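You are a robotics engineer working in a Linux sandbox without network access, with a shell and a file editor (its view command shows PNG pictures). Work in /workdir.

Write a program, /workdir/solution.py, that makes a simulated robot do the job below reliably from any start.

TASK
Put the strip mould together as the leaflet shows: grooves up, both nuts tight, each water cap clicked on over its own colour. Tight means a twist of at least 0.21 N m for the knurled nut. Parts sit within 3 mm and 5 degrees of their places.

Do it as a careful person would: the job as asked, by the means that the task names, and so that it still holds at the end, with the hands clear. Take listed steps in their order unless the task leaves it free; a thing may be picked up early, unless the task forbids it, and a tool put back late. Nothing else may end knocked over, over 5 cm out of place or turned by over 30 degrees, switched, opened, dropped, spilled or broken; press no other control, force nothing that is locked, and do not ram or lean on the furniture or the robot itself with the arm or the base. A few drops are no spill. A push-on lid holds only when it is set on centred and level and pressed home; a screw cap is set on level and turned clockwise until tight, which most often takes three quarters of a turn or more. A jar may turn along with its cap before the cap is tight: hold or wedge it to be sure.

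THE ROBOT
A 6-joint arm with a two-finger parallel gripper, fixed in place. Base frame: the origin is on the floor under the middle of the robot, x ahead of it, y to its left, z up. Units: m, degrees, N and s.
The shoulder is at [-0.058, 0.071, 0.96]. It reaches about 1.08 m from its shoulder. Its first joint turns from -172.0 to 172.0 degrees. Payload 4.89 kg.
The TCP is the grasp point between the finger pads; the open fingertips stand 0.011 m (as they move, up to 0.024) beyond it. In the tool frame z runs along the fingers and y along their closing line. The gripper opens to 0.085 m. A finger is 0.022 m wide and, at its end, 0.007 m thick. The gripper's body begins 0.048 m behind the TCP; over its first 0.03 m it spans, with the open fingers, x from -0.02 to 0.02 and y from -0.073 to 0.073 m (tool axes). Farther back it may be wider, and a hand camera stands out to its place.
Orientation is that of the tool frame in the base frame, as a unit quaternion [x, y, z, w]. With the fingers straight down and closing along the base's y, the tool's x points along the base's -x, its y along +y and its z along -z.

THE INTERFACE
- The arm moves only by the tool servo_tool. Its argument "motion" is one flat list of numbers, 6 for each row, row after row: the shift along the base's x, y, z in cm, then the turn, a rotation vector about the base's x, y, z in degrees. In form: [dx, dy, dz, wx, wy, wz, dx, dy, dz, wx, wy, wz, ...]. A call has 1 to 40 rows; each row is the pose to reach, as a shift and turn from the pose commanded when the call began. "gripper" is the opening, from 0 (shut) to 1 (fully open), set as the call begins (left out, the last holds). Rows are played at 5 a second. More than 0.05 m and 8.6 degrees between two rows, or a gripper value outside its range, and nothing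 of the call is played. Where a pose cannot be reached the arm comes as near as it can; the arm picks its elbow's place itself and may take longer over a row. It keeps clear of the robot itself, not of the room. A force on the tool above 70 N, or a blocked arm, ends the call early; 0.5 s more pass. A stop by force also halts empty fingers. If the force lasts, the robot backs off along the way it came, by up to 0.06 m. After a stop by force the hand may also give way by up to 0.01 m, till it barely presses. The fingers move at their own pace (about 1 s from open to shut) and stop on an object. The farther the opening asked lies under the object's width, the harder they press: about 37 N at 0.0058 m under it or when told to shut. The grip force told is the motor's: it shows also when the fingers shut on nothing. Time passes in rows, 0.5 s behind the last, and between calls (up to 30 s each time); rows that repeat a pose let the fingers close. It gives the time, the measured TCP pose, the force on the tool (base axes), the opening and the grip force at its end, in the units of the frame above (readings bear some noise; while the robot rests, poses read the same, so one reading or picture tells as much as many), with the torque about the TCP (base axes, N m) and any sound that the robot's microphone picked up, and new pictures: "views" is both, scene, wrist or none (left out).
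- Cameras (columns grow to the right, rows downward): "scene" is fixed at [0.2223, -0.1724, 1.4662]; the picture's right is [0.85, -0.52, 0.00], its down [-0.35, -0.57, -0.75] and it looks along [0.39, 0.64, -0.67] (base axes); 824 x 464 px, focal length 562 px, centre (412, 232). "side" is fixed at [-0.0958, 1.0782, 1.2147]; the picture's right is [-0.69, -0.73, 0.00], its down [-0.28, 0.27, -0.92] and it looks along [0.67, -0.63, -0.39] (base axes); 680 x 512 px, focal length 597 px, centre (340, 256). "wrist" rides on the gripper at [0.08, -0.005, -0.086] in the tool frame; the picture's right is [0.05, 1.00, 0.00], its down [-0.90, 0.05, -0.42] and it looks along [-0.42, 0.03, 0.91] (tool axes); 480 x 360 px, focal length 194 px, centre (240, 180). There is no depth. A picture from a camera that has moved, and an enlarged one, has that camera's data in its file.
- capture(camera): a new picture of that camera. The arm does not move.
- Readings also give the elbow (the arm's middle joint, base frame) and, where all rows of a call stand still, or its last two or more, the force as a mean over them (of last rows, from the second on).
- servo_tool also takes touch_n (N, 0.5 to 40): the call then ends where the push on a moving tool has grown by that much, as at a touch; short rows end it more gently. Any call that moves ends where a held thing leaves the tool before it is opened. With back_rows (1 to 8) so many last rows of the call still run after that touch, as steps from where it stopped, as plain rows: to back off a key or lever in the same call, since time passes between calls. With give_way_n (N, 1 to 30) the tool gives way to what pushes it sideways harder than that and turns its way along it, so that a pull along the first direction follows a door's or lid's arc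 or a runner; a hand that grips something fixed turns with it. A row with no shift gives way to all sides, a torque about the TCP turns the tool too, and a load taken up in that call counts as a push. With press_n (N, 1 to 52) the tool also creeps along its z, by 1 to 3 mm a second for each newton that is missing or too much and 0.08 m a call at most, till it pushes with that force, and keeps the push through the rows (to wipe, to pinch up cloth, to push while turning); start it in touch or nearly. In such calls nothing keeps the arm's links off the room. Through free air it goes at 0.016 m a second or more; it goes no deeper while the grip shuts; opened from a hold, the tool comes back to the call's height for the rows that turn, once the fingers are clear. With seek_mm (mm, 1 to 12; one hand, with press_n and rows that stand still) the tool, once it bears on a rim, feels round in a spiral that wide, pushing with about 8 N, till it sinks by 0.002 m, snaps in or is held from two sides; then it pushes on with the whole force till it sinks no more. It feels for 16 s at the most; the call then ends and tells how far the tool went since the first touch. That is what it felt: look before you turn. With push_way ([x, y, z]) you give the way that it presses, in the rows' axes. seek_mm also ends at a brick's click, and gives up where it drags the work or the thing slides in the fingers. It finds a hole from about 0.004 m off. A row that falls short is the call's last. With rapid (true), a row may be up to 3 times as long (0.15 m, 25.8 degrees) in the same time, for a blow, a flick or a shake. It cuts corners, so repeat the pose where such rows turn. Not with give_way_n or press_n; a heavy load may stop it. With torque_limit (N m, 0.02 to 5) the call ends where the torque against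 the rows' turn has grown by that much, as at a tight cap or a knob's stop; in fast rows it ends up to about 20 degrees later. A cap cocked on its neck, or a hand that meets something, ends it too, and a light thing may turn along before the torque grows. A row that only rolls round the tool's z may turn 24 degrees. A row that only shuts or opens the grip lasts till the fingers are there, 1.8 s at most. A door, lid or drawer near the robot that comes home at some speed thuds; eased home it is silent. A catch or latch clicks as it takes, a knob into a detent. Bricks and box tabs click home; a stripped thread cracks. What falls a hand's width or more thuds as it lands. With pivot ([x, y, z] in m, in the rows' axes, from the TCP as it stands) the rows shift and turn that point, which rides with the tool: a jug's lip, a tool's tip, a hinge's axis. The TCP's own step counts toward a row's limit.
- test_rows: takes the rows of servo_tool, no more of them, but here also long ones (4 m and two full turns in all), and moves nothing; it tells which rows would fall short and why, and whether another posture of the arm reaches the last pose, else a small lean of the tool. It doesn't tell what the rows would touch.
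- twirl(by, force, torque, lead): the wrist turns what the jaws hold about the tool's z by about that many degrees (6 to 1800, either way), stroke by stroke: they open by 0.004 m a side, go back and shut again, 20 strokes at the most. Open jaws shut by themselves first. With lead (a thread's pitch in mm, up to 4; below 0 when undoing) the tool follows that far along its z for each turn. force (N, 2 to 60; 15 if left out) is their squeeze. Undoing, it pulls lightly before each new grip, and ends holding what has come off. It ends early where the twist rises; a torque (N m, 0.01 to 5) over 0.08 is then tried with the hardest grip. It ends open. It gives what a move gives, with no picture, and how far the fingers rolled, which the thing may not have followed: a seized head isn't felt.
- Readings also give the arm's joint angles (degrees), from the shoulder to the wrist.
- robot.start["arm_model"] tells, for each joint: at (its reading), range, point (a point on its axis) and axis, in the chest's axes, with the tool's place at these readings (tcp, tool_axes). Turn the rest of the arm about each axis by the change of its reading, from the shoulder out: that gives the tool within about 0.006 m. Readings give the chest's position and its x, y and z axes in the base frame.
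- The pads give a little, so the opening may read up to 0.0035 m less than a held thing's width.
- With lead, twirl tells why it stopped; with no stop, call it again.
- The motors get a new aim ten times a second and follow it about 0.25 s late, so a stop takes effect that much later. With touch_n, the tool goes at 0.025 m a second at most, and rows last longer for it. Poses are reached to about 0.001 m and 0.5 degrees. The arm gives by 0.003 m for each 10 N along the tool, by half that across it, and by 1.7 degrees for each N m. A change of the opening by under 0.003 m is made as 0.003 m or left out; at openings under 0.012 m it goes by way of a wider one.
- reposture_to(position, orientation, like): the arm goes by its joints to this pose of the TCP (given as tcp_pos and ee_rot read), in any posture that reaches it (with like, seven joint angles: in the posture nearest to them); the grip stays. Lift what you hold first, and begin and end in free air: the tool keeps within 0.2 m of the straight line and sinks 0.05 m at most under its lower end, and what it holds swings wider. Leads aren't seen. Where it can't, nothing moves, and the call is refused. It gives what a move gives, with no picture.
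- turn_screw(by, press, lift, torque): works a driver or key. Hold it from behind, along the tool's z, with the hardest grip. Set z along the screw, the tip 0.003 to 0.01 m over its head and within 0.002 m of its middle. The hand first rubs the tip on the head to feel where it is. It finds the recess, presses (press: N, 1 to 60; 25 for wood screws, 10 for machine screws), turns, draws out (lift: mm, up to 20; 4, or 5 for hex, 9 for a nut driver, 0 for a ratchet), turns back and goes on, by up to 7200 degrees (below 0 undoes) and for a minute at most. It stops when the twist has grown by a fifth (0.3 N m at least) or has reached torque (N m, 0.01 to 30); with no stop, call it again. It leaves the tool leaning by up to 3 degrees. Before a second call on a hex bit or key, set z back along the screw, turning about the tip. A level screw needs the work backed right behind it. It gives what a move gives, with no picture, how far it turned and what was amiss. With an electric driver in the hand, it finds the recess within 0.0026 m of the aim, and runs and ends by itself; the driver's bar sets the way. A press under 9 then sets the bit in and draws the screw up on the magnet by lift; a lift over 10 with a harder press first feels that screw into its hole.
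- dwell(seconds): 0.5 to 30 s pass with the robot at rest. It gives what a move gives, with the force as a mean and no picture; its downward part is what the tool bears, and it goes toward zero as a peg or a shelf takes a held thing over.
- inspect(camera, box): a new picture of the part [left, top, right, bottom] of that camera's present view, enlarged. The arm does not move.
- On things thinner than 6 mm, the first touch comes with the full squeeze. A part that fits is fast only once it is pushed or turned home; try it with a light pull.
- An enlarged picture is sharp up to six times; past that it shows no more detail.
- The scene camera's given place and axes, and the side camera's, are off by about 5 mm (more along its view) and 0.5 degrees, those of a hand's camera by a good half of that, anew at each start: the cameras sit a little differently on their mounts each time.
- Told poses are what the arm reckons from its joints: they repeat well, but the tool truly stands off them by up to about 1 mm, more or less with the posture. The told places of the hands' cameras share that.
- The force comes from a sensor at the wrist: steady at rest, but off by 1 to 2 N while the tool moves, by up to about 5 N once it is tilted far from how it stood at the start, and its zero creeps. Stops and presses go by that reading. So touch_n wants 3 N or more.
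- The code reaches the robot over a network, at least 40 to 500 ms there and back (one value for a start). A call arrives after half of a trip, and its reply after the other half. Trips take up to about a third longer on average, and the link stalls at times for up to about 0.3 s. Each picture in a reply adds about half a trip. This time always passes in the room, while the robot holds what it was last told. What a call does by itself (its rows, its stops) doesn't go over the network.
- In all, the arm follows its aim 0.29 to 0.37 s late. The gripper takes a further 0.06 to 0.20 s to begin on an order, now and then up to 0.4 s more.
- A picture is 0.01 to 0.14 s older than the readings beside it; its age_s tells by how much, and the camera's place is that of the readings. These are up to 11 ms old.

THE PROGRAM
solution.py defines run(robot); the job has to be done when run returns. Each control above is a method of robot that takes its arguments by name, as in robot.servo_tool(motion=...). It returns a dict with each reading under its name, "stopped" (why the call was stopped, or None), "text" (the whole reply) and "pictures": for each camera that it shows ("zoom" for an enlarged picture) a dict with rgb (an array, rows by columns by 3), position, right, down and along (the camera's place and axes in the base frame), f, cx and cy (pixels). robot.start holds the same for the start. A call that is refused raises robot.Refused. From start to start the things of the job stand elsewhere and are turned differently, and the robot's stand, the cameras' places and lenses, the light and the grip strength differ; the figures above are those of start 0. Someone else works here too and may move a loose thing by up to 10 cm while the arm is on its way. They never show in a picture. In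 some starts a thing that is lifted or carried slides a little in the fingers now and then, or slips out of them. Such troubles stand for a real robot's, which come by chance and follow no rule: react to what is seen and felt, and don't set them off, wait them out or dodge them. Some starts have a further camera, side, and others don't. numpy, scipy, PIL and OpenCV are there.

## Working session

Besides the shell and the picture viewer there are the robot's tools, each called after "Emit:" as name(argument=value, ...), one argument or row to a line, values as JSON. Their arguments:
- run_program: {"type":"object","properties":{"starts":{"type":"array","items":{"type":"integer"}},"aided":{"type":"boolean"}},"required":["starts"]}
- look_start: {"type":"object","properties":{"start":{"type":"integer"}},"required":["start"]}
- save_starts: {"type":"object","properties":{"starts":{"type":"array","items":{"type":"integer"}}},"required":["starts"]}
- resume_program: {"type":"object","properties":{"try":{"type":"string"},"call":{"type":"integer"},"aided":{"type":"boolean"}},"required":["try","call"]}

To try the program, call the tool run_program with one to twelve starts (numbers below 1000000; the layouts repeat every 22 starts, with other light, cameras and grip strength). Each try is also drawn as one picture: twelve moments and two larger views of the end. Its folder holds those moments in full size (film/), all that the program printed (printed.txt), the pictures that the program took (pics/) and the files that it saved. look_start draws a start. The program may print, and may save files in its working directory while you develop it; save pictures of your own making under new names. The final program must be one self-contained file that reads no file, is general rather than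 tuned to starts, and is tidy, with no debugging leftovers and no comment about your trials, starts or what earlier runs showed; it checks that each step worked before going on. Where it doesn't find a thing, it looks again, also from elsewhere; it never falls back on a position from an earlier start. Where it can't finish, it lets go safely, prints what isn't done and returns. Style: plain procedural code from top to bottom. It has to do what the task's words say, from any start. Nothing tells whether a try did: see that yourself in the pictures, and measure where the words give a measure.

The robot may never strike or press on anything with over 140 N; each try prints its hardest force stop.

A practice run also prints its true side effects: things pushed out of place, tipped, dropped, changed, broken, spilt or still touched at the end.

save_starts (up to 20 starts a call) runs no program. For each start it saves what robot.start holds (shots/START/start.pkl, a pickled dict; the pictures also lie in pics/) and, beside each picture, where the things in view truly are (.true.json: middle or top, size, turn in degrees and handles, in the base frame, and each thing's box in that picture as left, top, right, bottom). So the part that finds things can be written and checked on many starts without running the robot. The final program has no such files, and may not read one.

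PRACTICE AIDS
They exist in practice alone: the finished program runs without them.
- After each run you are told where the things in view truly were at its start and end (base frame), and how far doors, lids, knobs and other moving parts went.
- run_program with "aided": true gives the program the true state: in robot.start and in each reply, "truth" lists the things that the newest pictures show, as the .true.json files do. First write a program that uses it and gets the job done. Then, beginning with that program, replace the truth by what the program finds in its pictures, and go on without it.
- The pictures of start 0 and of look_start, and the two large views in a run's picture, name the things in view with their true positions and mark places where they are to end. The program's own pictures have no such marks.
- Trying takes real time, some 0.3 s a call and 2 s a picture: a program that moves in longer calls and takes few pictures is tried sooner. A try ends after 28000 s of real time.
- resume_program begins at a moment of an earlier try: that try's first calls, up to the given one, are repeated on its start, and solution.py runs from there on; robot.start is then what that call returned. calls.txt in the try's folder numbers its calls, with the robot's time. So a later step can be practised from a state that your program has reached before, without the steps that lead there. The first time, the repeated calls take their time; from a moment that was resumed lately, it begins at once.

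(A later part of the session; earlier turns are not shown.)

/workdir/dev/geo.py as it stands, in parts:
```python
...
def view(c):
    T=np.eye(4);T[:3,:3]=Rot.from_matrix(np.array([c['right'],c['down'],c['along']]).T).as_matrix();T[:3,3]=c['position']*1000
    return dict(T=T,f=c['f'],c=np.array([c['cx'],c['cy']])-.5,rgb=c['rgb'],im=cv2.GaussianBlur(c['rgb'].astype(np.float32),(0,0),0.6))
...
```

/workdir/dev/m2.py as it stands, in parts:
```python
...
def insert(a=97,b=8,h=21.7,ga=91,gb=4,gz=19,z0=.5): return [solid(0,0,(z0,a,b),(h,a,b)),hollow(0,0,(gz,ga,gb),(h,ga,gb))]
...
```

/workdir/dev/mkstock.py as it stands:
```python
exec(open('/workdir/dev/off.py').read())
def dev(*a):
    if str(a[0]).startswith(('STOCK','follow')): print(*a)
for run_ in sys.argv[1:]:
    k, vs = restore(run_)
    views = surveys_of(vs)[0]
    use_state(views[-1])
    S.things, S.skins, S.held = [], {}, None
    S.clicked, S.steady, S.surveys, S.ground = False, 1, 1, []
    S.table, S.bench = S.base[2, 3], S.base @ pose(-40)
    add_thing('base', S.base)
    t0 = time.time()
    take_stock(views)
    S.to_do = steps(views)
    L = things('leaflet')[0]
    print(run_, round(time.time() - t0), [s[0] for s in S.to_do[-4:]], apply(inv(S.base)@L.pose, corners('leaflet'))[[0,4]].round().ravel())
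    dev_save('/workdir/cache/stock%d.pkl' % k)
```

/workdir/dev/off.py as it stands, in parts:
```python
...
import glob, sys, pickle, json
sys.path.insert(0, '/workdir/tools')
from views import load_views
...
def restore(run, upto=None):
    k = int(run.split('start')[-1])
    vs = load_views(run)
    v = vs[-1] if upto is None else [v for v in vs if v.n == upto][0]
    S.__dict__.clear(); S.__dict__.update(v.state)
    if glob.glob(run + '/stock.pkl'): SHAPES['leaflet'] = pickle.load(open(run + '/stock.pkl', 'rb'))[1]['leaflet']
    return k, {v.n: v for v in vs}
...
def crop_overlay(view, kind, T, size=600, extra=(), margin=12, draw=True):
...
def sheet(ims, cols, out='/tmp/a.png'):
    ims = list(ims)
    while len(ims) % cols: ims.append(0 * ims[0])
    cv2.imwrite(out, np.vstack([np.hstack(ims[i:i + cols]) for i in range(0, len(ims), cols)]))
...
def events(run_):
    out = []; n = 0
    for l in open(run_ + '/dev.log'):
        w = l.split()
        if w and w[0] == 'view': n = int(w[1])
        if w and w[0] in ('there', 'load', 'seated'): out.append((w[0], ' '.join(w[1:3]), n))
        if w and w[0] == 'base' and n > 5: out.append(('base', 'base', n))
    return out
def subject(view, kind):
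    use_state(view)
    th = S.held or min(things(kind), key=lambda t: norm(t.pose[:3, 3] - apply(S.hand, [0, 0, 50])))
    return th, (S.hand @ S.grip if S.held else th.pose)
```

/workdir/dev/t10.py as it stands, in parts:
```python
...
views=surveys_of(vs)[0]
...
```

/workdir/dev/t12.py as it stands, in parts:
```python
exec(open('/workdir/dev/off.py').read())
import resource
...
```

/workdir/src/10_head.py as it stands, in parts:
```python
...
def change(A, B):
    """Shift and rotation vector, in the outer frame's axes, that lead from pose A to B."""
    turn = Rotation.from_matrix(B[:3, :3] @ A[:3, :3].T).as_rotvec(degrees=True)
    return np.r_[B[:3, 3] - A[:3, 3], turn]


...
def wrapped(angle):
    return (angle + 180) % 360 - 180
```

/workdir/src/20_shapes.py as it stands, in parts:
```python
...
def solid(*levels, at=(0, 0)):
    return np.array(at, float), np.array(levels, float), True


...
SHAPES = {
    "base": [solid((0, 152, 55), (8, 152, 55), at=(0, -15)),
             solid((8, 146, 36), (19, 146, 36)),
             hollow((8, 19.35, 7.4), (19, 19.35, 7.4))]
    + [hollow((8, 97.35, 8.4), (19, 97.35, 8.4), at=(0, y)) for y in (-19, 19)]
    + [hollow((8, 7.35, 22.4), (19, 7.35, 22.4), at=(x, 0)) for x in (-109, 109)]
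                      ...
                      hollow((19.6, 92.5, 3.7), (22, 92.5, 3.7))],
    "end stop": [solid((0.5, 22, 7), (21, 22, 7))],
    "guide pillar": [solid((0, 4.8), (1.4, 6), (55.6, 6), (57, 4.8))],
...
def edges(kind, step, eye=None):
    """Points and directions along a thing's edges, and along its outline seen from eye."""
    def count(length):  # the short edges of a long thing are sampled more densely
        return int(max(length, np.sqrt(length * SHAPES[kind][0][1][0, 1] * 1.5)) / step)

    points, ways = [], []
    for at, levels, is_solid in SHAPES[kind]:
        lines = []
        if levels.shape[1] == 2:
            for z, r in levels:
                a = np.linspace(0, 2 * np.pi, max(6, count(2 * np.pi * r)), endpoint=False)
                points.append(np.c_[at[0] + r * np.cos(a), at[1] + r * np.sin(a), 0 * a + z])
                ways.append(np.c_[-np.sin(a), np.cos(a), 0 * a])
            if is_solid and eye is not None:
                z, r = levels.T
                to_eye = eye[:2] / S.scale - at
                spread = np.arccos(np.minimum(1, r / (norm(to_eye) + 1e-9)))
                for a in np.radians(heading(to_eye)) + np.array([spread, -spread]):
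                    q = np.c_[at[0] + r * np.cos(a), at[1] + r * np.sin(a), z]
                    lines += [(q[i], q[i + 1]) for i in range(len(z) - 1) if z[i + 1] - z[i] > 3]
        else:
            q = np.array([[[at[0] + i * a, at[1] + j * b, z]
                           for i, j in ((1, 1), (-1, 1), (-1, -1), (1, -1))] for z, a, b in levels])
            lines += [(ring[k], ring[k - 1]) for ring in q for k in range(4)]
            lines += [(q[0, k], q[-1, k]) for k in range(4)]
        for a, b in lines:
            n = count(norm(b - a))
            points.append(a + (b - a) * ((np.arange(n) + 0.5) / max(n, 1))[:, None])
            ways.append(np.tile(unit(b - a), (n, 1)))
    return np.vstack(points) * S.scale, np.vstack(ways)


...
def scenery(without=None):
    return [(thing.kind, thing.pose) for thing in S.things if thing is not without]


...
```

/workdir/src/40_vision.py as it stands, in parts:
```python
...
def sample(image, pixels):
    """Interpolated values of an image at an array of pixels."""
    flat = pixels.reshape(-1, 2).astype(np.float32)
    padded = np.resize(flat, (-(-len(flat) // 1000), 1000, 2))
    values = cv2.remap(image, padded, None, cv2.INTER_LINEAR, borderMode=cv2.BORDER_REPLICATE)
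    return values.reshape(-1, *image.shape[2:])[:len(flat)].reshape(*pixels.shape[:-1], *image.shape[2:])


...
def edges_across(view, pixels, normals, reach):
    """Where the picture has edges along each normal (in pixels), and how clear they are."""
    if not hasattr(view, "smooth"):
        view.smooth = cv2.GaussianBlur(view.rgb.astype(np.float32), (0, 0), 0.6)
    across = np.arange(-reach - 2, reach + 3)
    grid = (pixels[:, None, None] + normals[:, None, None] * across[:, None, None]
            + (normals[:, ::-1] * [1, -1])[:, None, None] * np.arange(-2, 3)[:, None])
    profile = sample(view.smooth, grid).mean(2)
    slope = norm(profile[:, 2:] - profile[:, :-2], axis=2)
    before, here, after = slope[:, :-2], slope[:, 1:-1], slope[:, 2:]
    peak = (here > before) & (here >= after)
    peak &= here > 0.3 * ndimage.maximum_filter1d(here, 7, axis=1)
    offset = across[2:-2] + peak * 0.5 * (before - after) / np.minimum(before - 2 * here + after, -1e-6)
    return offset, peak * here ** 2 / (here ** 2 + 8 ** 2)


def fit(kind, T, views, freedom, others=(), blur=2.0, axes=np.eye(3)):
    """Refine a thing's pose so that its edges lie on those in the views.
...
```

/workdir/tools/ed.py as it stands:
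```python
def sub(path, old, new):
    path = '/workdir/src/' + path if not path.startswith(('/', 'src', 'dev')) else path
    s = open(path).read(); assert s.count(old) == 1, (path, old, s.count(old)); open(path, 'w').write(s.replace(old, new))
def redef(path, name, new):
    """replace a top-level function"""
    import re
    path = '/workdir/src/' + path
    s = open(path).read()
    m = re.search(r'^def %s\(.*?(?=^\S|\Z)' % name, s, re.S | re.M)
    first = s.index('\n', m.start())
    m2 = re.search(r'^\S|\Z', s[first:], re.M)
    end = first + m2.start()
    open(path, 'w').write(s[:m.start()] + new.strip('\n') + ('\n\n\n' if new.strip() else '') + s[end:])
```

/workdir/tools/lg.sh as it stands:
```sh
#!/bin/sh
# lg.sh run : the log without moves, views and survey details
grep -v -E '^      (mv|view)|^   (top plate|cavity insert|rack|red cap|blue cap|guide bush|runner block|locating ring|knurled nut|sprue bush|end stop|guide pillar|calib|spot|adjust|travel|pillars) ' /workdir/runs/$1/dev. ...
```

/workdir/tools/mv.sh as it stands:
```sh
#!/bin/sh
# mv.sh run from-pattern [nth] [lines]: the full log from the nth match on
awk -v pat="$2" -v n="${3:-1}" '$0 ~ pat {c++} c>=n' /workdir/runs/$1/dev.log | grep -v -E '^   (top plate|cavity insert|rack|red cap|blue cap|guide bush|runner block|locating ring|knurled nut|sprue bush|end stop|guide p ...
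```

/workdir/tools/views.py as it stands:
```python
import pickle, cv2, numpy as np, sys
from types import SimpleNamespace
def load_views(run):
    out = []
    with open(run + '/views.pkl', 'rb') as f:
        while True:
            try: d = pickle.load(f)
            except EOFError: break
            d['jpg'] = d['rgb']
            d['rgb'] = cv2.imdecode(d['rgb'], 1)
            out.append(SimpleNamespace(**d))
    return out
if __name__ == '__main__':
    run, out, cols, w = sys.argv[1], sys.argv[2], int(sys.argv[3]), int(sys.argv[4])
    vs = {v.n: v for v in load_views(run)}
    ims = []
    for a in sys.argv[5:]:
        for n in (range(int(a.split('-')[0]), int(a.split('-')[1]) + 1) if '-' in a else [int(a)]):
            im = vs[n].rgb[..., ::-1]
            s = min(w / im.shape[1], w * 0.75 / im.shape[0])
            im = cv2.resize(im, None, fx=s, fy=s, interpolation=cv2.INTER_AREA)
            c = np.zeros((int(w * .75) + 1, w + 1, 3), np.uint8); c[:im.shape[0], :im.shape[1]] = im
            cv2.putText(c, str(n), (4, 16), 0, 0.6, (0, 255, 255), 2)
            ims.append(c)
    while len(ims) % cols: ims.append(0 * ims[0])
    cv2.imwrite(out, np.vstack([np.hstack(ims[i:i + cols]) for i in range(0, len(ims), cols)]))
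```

Emit:
resume_program(
  try="014_start14",
  call=428,
  aided=true,
)

```text
start 14: the program ran to its end; ended at 944 s after 39 calls; force stops 0; side effects: mould nut is still touched; picture: runs/017_start14/film.png
truly, at the start (base frame, m): mould base middle [0.807, 0.356, 0.775], turned -105.0 degrees; guide pillar middle [0.762, 0.145, 0.779], turned 33.0 degrees; cavity insert middle [0.808, 0.695, 0.757], turned -174.0 degrees; end stop middle [0.931, 0.584, 0.757], turned 77.0 degrees; guide bush middle [0.552, 0.055, 0.756], turned -92.0 degrees; guide pillar middle [0.806, 0.143, 0.779], turned -124.0 degrees; cavity insert middle [0.75, 0.567, 0.757], turned 1.0 degrees; end stop middle [0.593, 0.173, 0.757], turned 124.0 degrees; guide bush middle [0.828, 0.082, 0.756], turned -58.0 degrees; runner block middle [0.844, 0.624, 0.757], turned 170.0 degrees; top plate middle [0.659, 0.39, 0.752], turned -100.0 degrees; sprue bush middle [0.763, 0.056, 0.757], turned -107.0 degrees; locating ring middle [0.655, 0.06, 0.751], turned -91.0 degrees; knurled nut middle [0.988, 0.028, 0.754], turned -62.0 degrees; knurled nut middle [0.678, 0.652, 0.754], turned -131.0 degrees; blue water cap middle [0.675, -0.019, 0.756], turned 149.0 degrees
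truly, at the end (base frame, m): mould base middle [0.808, 0.356, 0.775], turned -105.0 degrees; guide pillar middle [0.789, 0.229, 0.782], turned 36.0 degrees; cavity insert middle [0.804, 0.357, 0.765], turned -105.0 degrees; guide bush middle [0.789, 0.229, 0.787], turned -76.0 degrees; guide pillar middle [0.855, 0.477, 0.782], turned -92.0 degrees; guide bush middle [0.855, 0.477, 0.787], turned -43.0 degrees; top plate middle [0.822, 0.353, 0.782], turned -105.0 degrees; sprue bush middle [0.822, 0.353, 0.788], turned -116.0 degrees; locating ring middle [0.822, 0.353, 0.792], turned -87.0 degrees; knurled nut middle [0.988, 0.028, 0.754], turned -62.0 degrees; knurled nut middle [0.838, 0.412, 0.795], turned -145.0 degrees; blue water cap middle [0.675, -0.019, 0.756], turned 149.0 degrees; red water cap middle [0.655, 0.009, 0.756], turned 177.0 degrees; blue water cap middle [0.739, -0.029, 0.756], turned -11.0 degrees; red water cap middle [0.734, 0.038, 0.756], turned 92.0 degrees; leaflet middle [1.003, 0.336, 0.872], turned -97.0 degrees
begin 575 [ 0.  0. -0.] [('top', 782, -105.0), ('spr', 788, -93.0), ('loc', 792, -76.0), ('knu', 803, -159.0)] []
twirl 640 [-1.  1.  1.] [('top', 782, -105.0), ('spr', 788, -93.0), ('loc', 792, -76.0), ('knu', 799, -120.0)] []
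twirl 703 [-0.  1. -0.] [('top', 782, -105.0), ('spr', 788, -93.0), ('loc', 792, -76.0), ('knu', 796, 60.0)] []
twirl 778 [-0.  0.  0.] [('top', 782, -105.0), ('spr', 788, -116.0), ('loc', 792, -87.0), ('knu', 795, -134.0)] []
twirl 849 [-0.  1.  1.] [('top', 782, -105.0), ('spr', 788, -116.0), ('loc', 792, -87.0), ('knu', 795, -145.0)] []
twirl 871 [-0.  1.  0.] [('top', 782, -105.0), ('spr', 788, -116.0), ('loc', 792, -87.0), ('knu', 795, -145.0)] []
dwell 892 [-0.  1.  1.] [('top', 782, -105.0), ('spr', 788, -116.0), ('loc', 792, -87.0), ('knu', 795, -145.0)] []
dwell 913 [-0.  1.  1.] [('top', 782, -105.0), ('spr', 788, -116.0), ('loc', 792, -87.0), ('knu', 795, -145.0)] []
up 914 [-0.  1.  0.] [('top', 782, -105.0), ('spr', 788, -116.0), ('loc', 792, -87.0), ('knu', 795, -145.0)] []
narrow 917 [-0.  1. -0.] [('top', 782, -105.0), ('spr', 788, -116.0), ('loc', 792, -87.0), ('knu', 795, -145.0)] []
touch 920 [1. 0. 1.] [('top', 782, -105.0), ('spr', 788, -116.0), ('loc', 792, -87.0), ('knu', 795, -145.0)] []
press 921 [-0.  0.  5.] [('top', 782, -105.0), ('spr', 788, -116.0), ('loc', 792, -87.0), ('knu', 795, -145.0)] []
press 923 [-1. -0.  9.] [('top', 782, -105.0), ('spr', 788, -116.0), ('loc', 792, -87.0), ('knu', 795, -145.0)] []
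press 925 [-2. -1. 12.] [('top', 782, -105.0), ('spr', 788, -116.0), ('loc', 792, -87.0), ('knu', 795, -145.0)] []
press 926 [-3. -1. 17.] [('top', 782, -105.0), ('spr', 788, -116.0), ('loc', 792, -87.0), ('knu', 795, -145.0)] []
press 928 [-3. -1. 21.] [('top', 782, -105.0), ('spr', 788, -116.0), ('loc', 792, -87.0), ('knu', 795, -145.0)] []
press 930 [-5. -2. 26.] [('top', 782, -105.0), ('spr', 788, -116.0), ('loc', 792, -87.0), ('knu', 795, -145.0)] []
press 932 [-6. -2. 29.] [('top', 782, -105.0), ('spr', 788, -116.0), ('loc', 792, -87.0), ('knu', 795, -145.0)] []
press 933 [-7. -2. 34.] [('top', 782, -105.0), ('spr', 788, -116.0), ('loc', 792, -87.0), ('knu', 795, -145.0)] []
dwell 944 [-7. -2. 35.] [('top', 782, -105.0), ('spr', 788, -116.0), ('loc', 792, -87.0), ('knu', 795, -145.0)] []
```

```bash
cd /workdir && cat > /tmp/k.py <<'EOF'
exec(open('/workdir/dev/off.py').read())
tr={9:(-45,-15,78,108),11:(158,173,-165,-120),13:(114,159,70,70),14:(-107,17,-91,157),16:(80,108,-85,-39),18:(178,-152,84,116),19:(169,-176,-51,-21),20:(77,77,102,117),21:(-34,-15,89,105),39:(-147,-116,-4,26)}
for k,t in tr.items():
    run_='runs/014_start%d'%k
    hands={}
    with open(run_+'/views.pkl','rb') as f:
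        while True:
            try: d=pickle.load(f)
            except EOFError: break
            hands[d['n']]=d['hand']
    ev=events(run_); out=[]
    for kind,(a,b) in (('sprue bush',t[:2]),('locating ring',t[2:])):
        e=[x for x in ev if x[1]==kind]; turn=0
        for p,q in zip(e,e[1:]):
            if p[0]=='there' and q[0]=='load': turn+=change(hands[p[2]],hands[q[2]])[5]
        out.append(round(float(wrapped(b-a-turn))))
    print(k,out)
EOF
python3 /tmp/k.py
```

```text
9 [0, 0]
11 [0, 0]
13 [0, 0]
14 [109, -127]
16 [-2, 16]
18 [0, 2]
19 [0, 0]
20 [0, 0]
21 [4, 1]
39 [1, 0]
```

```bash
cd /workdir && tools/mv.sh 014_start37 '===== end stop' 2 20 | grep view; n=$(tools/mv.sh 014_start37 '===== end stop' 2 20 | grep view | head -1 | awk '{print $2}'); python3 tools/views.py runs/014_start37 /tmp/a.png 4 380 14 $n-$((n+2)); for r in runs/012_start* runs/014_start*; do tools/lg.sh $(basename $r) | awk -v r=$(basename $r) '/=====/{f=0} /^ load (end stop|runner)/{if(!f) l=$0} /LOWERED (end stop|runner)/{if(!f){gsub(/[][]/," ",l); split(l,a," "); gsub(/[][]/," "); printf "%s %s dx %s dy %s rx %s rz %s short %s\n", r, a[2], a[5], a[6], a[8], a[10], $8}; f=1}'; done | awk '$2=="end"' | sort -k10,10g | awk '{printf "%s/%s/%s/%s:%s  ", $4,$6,$8,$10,$12} END {print ""}'
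```

```text
 view 62 (360, 480) f 942
 view 63 (360, 480) f 942
 view 64 (360, 480) f 753
-0.13/0.86/-1.31/-1.23:9.17  0.04/0.11/-1.05/-0.81:0.47  0.18/-0.24/-0.51/-0.47:-0.17  -0.29/-0.45/-0.88/-0.47:0.18  -0.43/-0.17/-0.45/-0.38:0.03  0.24/-0.27/-0.16/-0.34:-0.06  -0.2/0.12/-0.1/-0.26:-0.09  0.2/-0.26/-0.13/-0.24:0.34  0.18/-0.28/-0.19/-0.23:-0.14  0.03/-0.28/-0.25/-0.17:0.55  0.16/-0.1/0.04/-0.14:-0.41  0.37/-0.41/-0.26/-0.14:0.22  -0.22/0./-0.02/-0.11:0.06  -0.7/-0.67/-0.07/-0.08:0.06  -0.26/-0.41/-0.08/-0.08:-0.18  -0.46/0.18/-0.01/-0.07:0.24  -0.05/-0.06/-0.15/-0.05:-0.04  -0.04/0.31/0./-0.04:9.15  -0.16/0.13/-0.1/-0.:0.02  0.41/0.05/0.11/0.:-0.15  0.23/0.48/0.03/-0.:-0.2  0.11/-0.03/-0./0.02:0.43  -0.23/-0.03/0.01/0.02:-0.16  0.07/-0.02/0.19/0.05:-0.13  -0.49/0.19/-0.01/0.08:10.36  0.35/0.3/0.08/0.09:-0.34  1.21/0.16/0.09/0.09:0.23  0.09/0.47/-0.23/0.11:0.03  -0.12/0.26/-0.05/0.11:-0.25  0.21/-0.1/0.15/0.12:0.17  0.06/0.12/0.08/0.15:0.27  0.46/-0.83/0.73/0.28:0.06  -0.46/0.18/0.31/0.54:0.  0.15/0.03/0.52/0.55:0.2  -0.16/0.35/0.69/0.61:9.94  0.03/0.02/0.63/0.74:-0.77  
```

View /tmp/a.png

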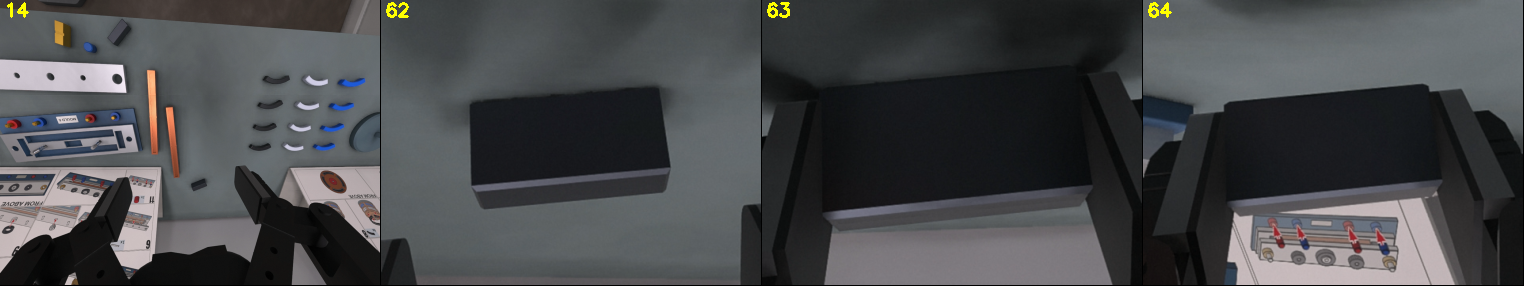

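```bash
cd /workdir && cat dev/t10.py; python3 - <<'EOF'
exec(open('/workdir/dev/off.py').read())
k, vs = restore('runs/014_start16')
ev=[e for e in events('runs/014_start16') if e[1]=='end stop']
print(ev)
ims=[]
for what,kind,n in [ev[0],ev[1],ev[2],ev[-1]]:
    th,T=subject(vs[n],kind)
    T,s=fit(kind,T,[vs[n]],[2,2,0,0,0,2],[],1)
    ims+= [crop_overlay(vs[n],kind,T,640,draw=(len(ims)>9))[100:540]]
ims=[(255*(i/255.)**0.55).astype(np.uint8) for i in ims]
sheet(ims,2)
EOF
```

```text
exec(open('/workdir/dev/off.py').read())
k, vs = restore('runs/012_start2')
views=surveys_of(vs)[0]
use_state(vs[views[-1].n+1])
maps=bench_maps(views); kind='end stop'
allowed = np.ones(maps["bare"].shape, bool)
for other, T in scenery(): allowed &= ~footprint(other, inv(S.bench) @ T, allowed.shape, 3)
ims=[]
pr=prospects(kind,resting(kind,pose()),maps['plain']*allowed,allowed)
print(len(pr),[round(float(p[0]),2) for p in pr])
for match,T in pr:
    if norm((inv(S.bench)@T)[:2,3]-(370,-26))<30:
        near = nearest_views(views, apply(T, middle(kind)), 4)
        U, score = search(kind, turned(kind, T, 18, 11), near[:3], 7.5, 1.5)
        print(match,score,(inv(S.bench)@T)[:2,3],(inv(S.bench)@U)[:2,3])
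        ims+=[crop_overlay(v,kind,T,250,margin=25) for v in near[:3]]
im=(np.dstack([maps['plain']]*3)*255).astype(np.uint8)[::-1]
cv2.imwrite('/tmp/a.png',cv2.resize(im,None,fx=1.5,fy=1.5))
[('there', 'end stop', 33), ('there', 'end stop', 34), ('load', 'end stop', 35), ('load', 'end stop', 37), ('load', 'end stop', 39), ('load', 'end stop', 41), ('load', 'end stop', 43), ('load', 'end stop', 45), ('load', 'end stop', 47), ('load', 'end stop', 49), ('load', 'end stop', 51), ('there', 'end stop', 59), ('there', 'end stop', 60), ('load', 'end stop', 61), ('seated', 'end stop', 63), ('there', 'end stop', 64), ('there', 'end stop', 65), ('load', 'end stop', 66), ('seated', 'end stop', 68)]
```

View /tmp/a.png

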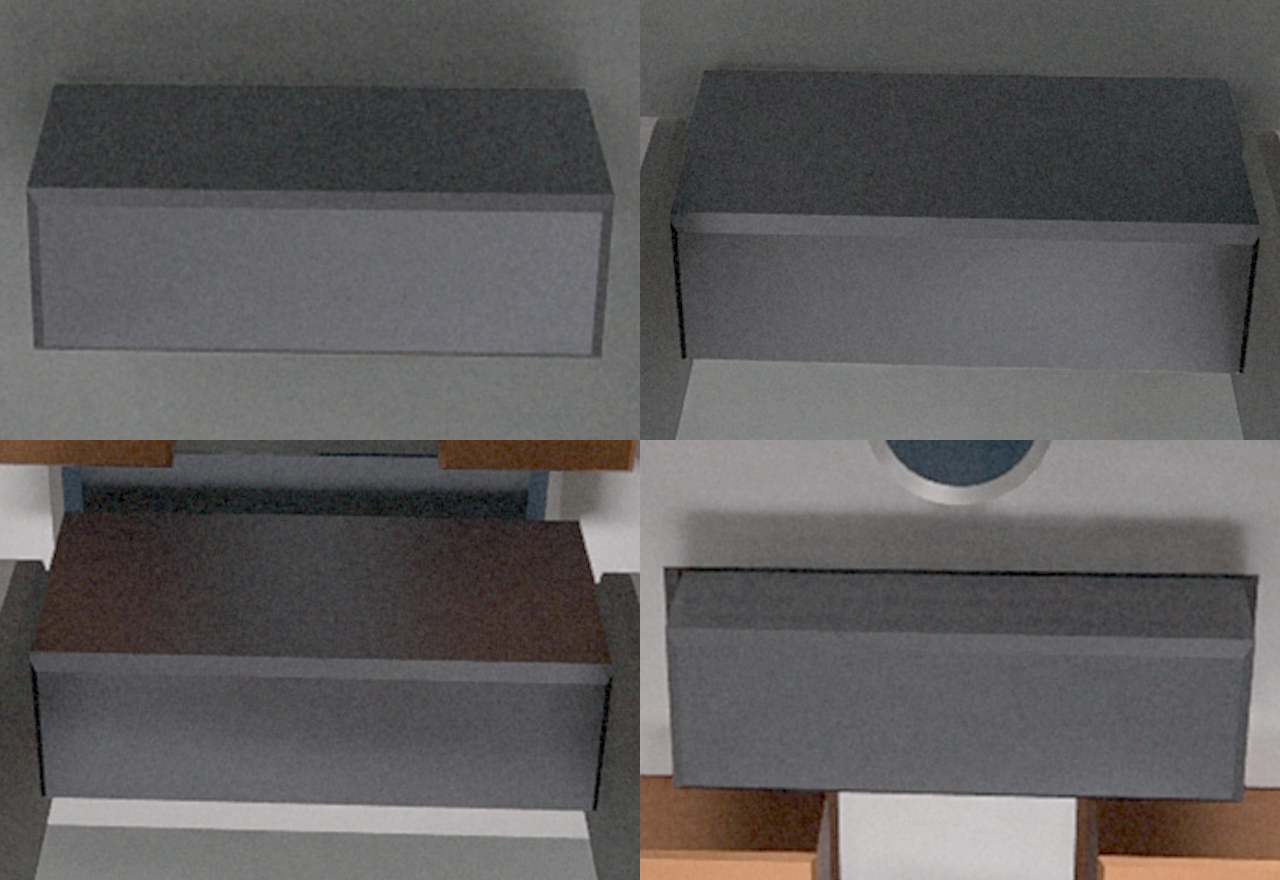

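```bash
cd /workdir && cat > dev/t13.py <<'EOF'
exec(open('/workdir/dev/off.py').read())
kind='end stop'
cases=[]
for run_ in ['runs/014_start%d'%k for k in (9,11,13,16,18,19,20,37)]:
    k, vs = restore(run_)
    cases += [(what, vs[n]) for what,kk,n in events(run_) if kk==kind][-7:]
    del vs
for lo,c,hx,hy in [(0.5,0,22,7),(0.5,1,22,7),(1,1,22,7),(1.2,1.2,22,7),(0.8,0.8,22,7),(1,1,21.9,6.9),(1,1,22.1,7.1),(1.5,1,22,7)]:
    SHAPES[kind]=[solid((lo,hx,hy),(21,hx,hy))] if c==0 else [solid((lo,hx,hy),(22-c,hx,hy),(22,hx-c,hy-c))]
    res={}
    for what,v in cases:
        th,T=subject(v,kind)
        U,s=fit(kind,T,[v],[1,1,1,0,0,1],scenery(th),1)
        res.setdefault(what,[]).append((s,U[2,3]-T[2,3]))
    print(lo,c,hx,hy,{w:np.mean(r,0).round(3) for w,r in res.items()})
EOF
python3 dev/t13.py
```

```text
0.5 0 22 7 {'there': array([ 0.74, -0.47]), 'load': array([ 0.74, -0.46]), 'seated': array([0.77, 0.42])}
0.5 1 22 7 {'there': array([0.71, 0.07]), 'load': array([0.73, 0.  ]), 'seated': array([0.69, 0.39])}
1 1 22 7 {'there': array([0.75, 0.36]), 'load': array([0.78, 0.34]), 'seated': array([0.69, 0.4 ])}
1.2 1.2 22 7 {'there': array([0.66, 1.15]), 'load': array([0.68, 1.2 ]), 'seated': array([0.57, 1.09])}
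0.8 0.8 22 7 {'there': array([ 0.63, -0.46]), 'load': array([ 0.65, -0.44]), 'seated': array([ 0.59, -0.42])}
1 1 21.9 6.9 {'there': array([0.72, 1.02]), 'load': array([0.75, 1.02]), 'seated': array([0.65, 1.13])}
1 1 22.1 7.1 {'there': array([ 0.73, -0.29]), 'load': array([ 0.75, -0.26]), 'seated': array([ 0.68, -0.36])}
1.5 1 22 7 {'there': array([0.7 , 0.65]), 'load': array([0.71, 0.82]), 'seated': array([0.69, 0.39])}
```

```bash
cd /workdir && python3 - <<'EOF'
import sys; sys.path.insert(0,'/workdir/tools')
from ed import *
sub('20_shapes.py', '[solid((0.5, 22, 7), (21, 22, 7))]', '[solid((0, 21, 6), (1, 22, 7), (21, 22, 7), (22, 21, 6))]')
sub('20_shapes.py', '''        lines = []
        if levels.shape[1] == 2:''', '''        lines, tall = [], np.flatnonzero(np.diff(levels[:, 0]) > 3)
        if levels.shape[1] == 2:''')
sub('20_shapes.py', "lines += [(q[i], q[i + 1]) for i in range(len(z) - 1) if z[i + 1] - z[i] > 3]", "lines += [(q[i], q[i + 1]) for i in tall]")
sub('20_shapes.py', "lines += [(q[0, k], q[-1, k]) for k in range(4)]", "lines += [(q[i, k], q[i + 1, k]) for i in tall for k in range(4)]")
sub('40_vision.py', '''    if not hasattr(view, "smooth"):
        view.smooth = cv2.GaussianBlur(view.rgb.astype(np.float32), (0, 0), 0.6)
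''', '')
sub('40_vision.py', "profile = sample(view.smooth, grid).mean(2)", "profile = ndimage.gaussian_filter1d(sample(view.rgb, grid).mean(2), 0.6, axis=1)")
EOF
(python3 dev/mkstock.py runs/014_start{21,9,11,13,14} > /tmp/o1 2>&1 & python3 dev/mkstock.py runs/014_start{16,18,19,20} > /tmp/o2 2>&1; wait; cat /tmp/o1 /tmp/o2 | grep -v follow); python3 dev/plot.py 21 8
```

```text
STOCK lacking {} []
runs/014_start21 34 ['blue cap', 'red cap', 'blue cap', 'red cap'] [-185.   99.    8.  258.   36.    8.]
STOCK lacking {} []
runs/014_start9 36 ['blue cap', 'red cap', 'blue cap', 'red cap'] [-257.   68.    8.  204.  101.    8.]
STOCK lacking {} []
runs/014_start11 37 ['blue cap', 'red cap', 'blue cap', 'red cap'] [-186.   62.    8.  262.   62.    8.]
STOCK lacking {} []
runs/014_start13 35 ['blue cap', 'red cap', 'blue cap', 'red cap'] [-208.  117.    8.  214.   51.    8.]
STOCK lacking {} []
runs/014_start14 32 ['blue cap', 'red cap', 'blue cap', 'red cap'] [-226.   57.    8.  189.  108.    8.]
STOCK lacking {} []
runs/014_start16 33 ['blue cap', 'red cap', 'blue cap', 'red cap'] [-220.  110.    8.  222.   63.    8.]
STOCK lacking {} []
runs/014_start18 33 ['blue cap', 'red cap', 'blue cap', 'red cap'] [-204.   57.    8.  266.   73.    8.]
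STOCK lacking {} []
runs/014_start19 35 ['blue cap', 'red cap', 'blue cap', 'red cap'] [-237.   47.    8.  205.  117.    8.]
STOCK lacking {} []
runs/014_start20 36 ['blue cap', 'red cap', 'blue cap', 'red cap'] [-243.   91.    8.  196.   61.    8.]
```

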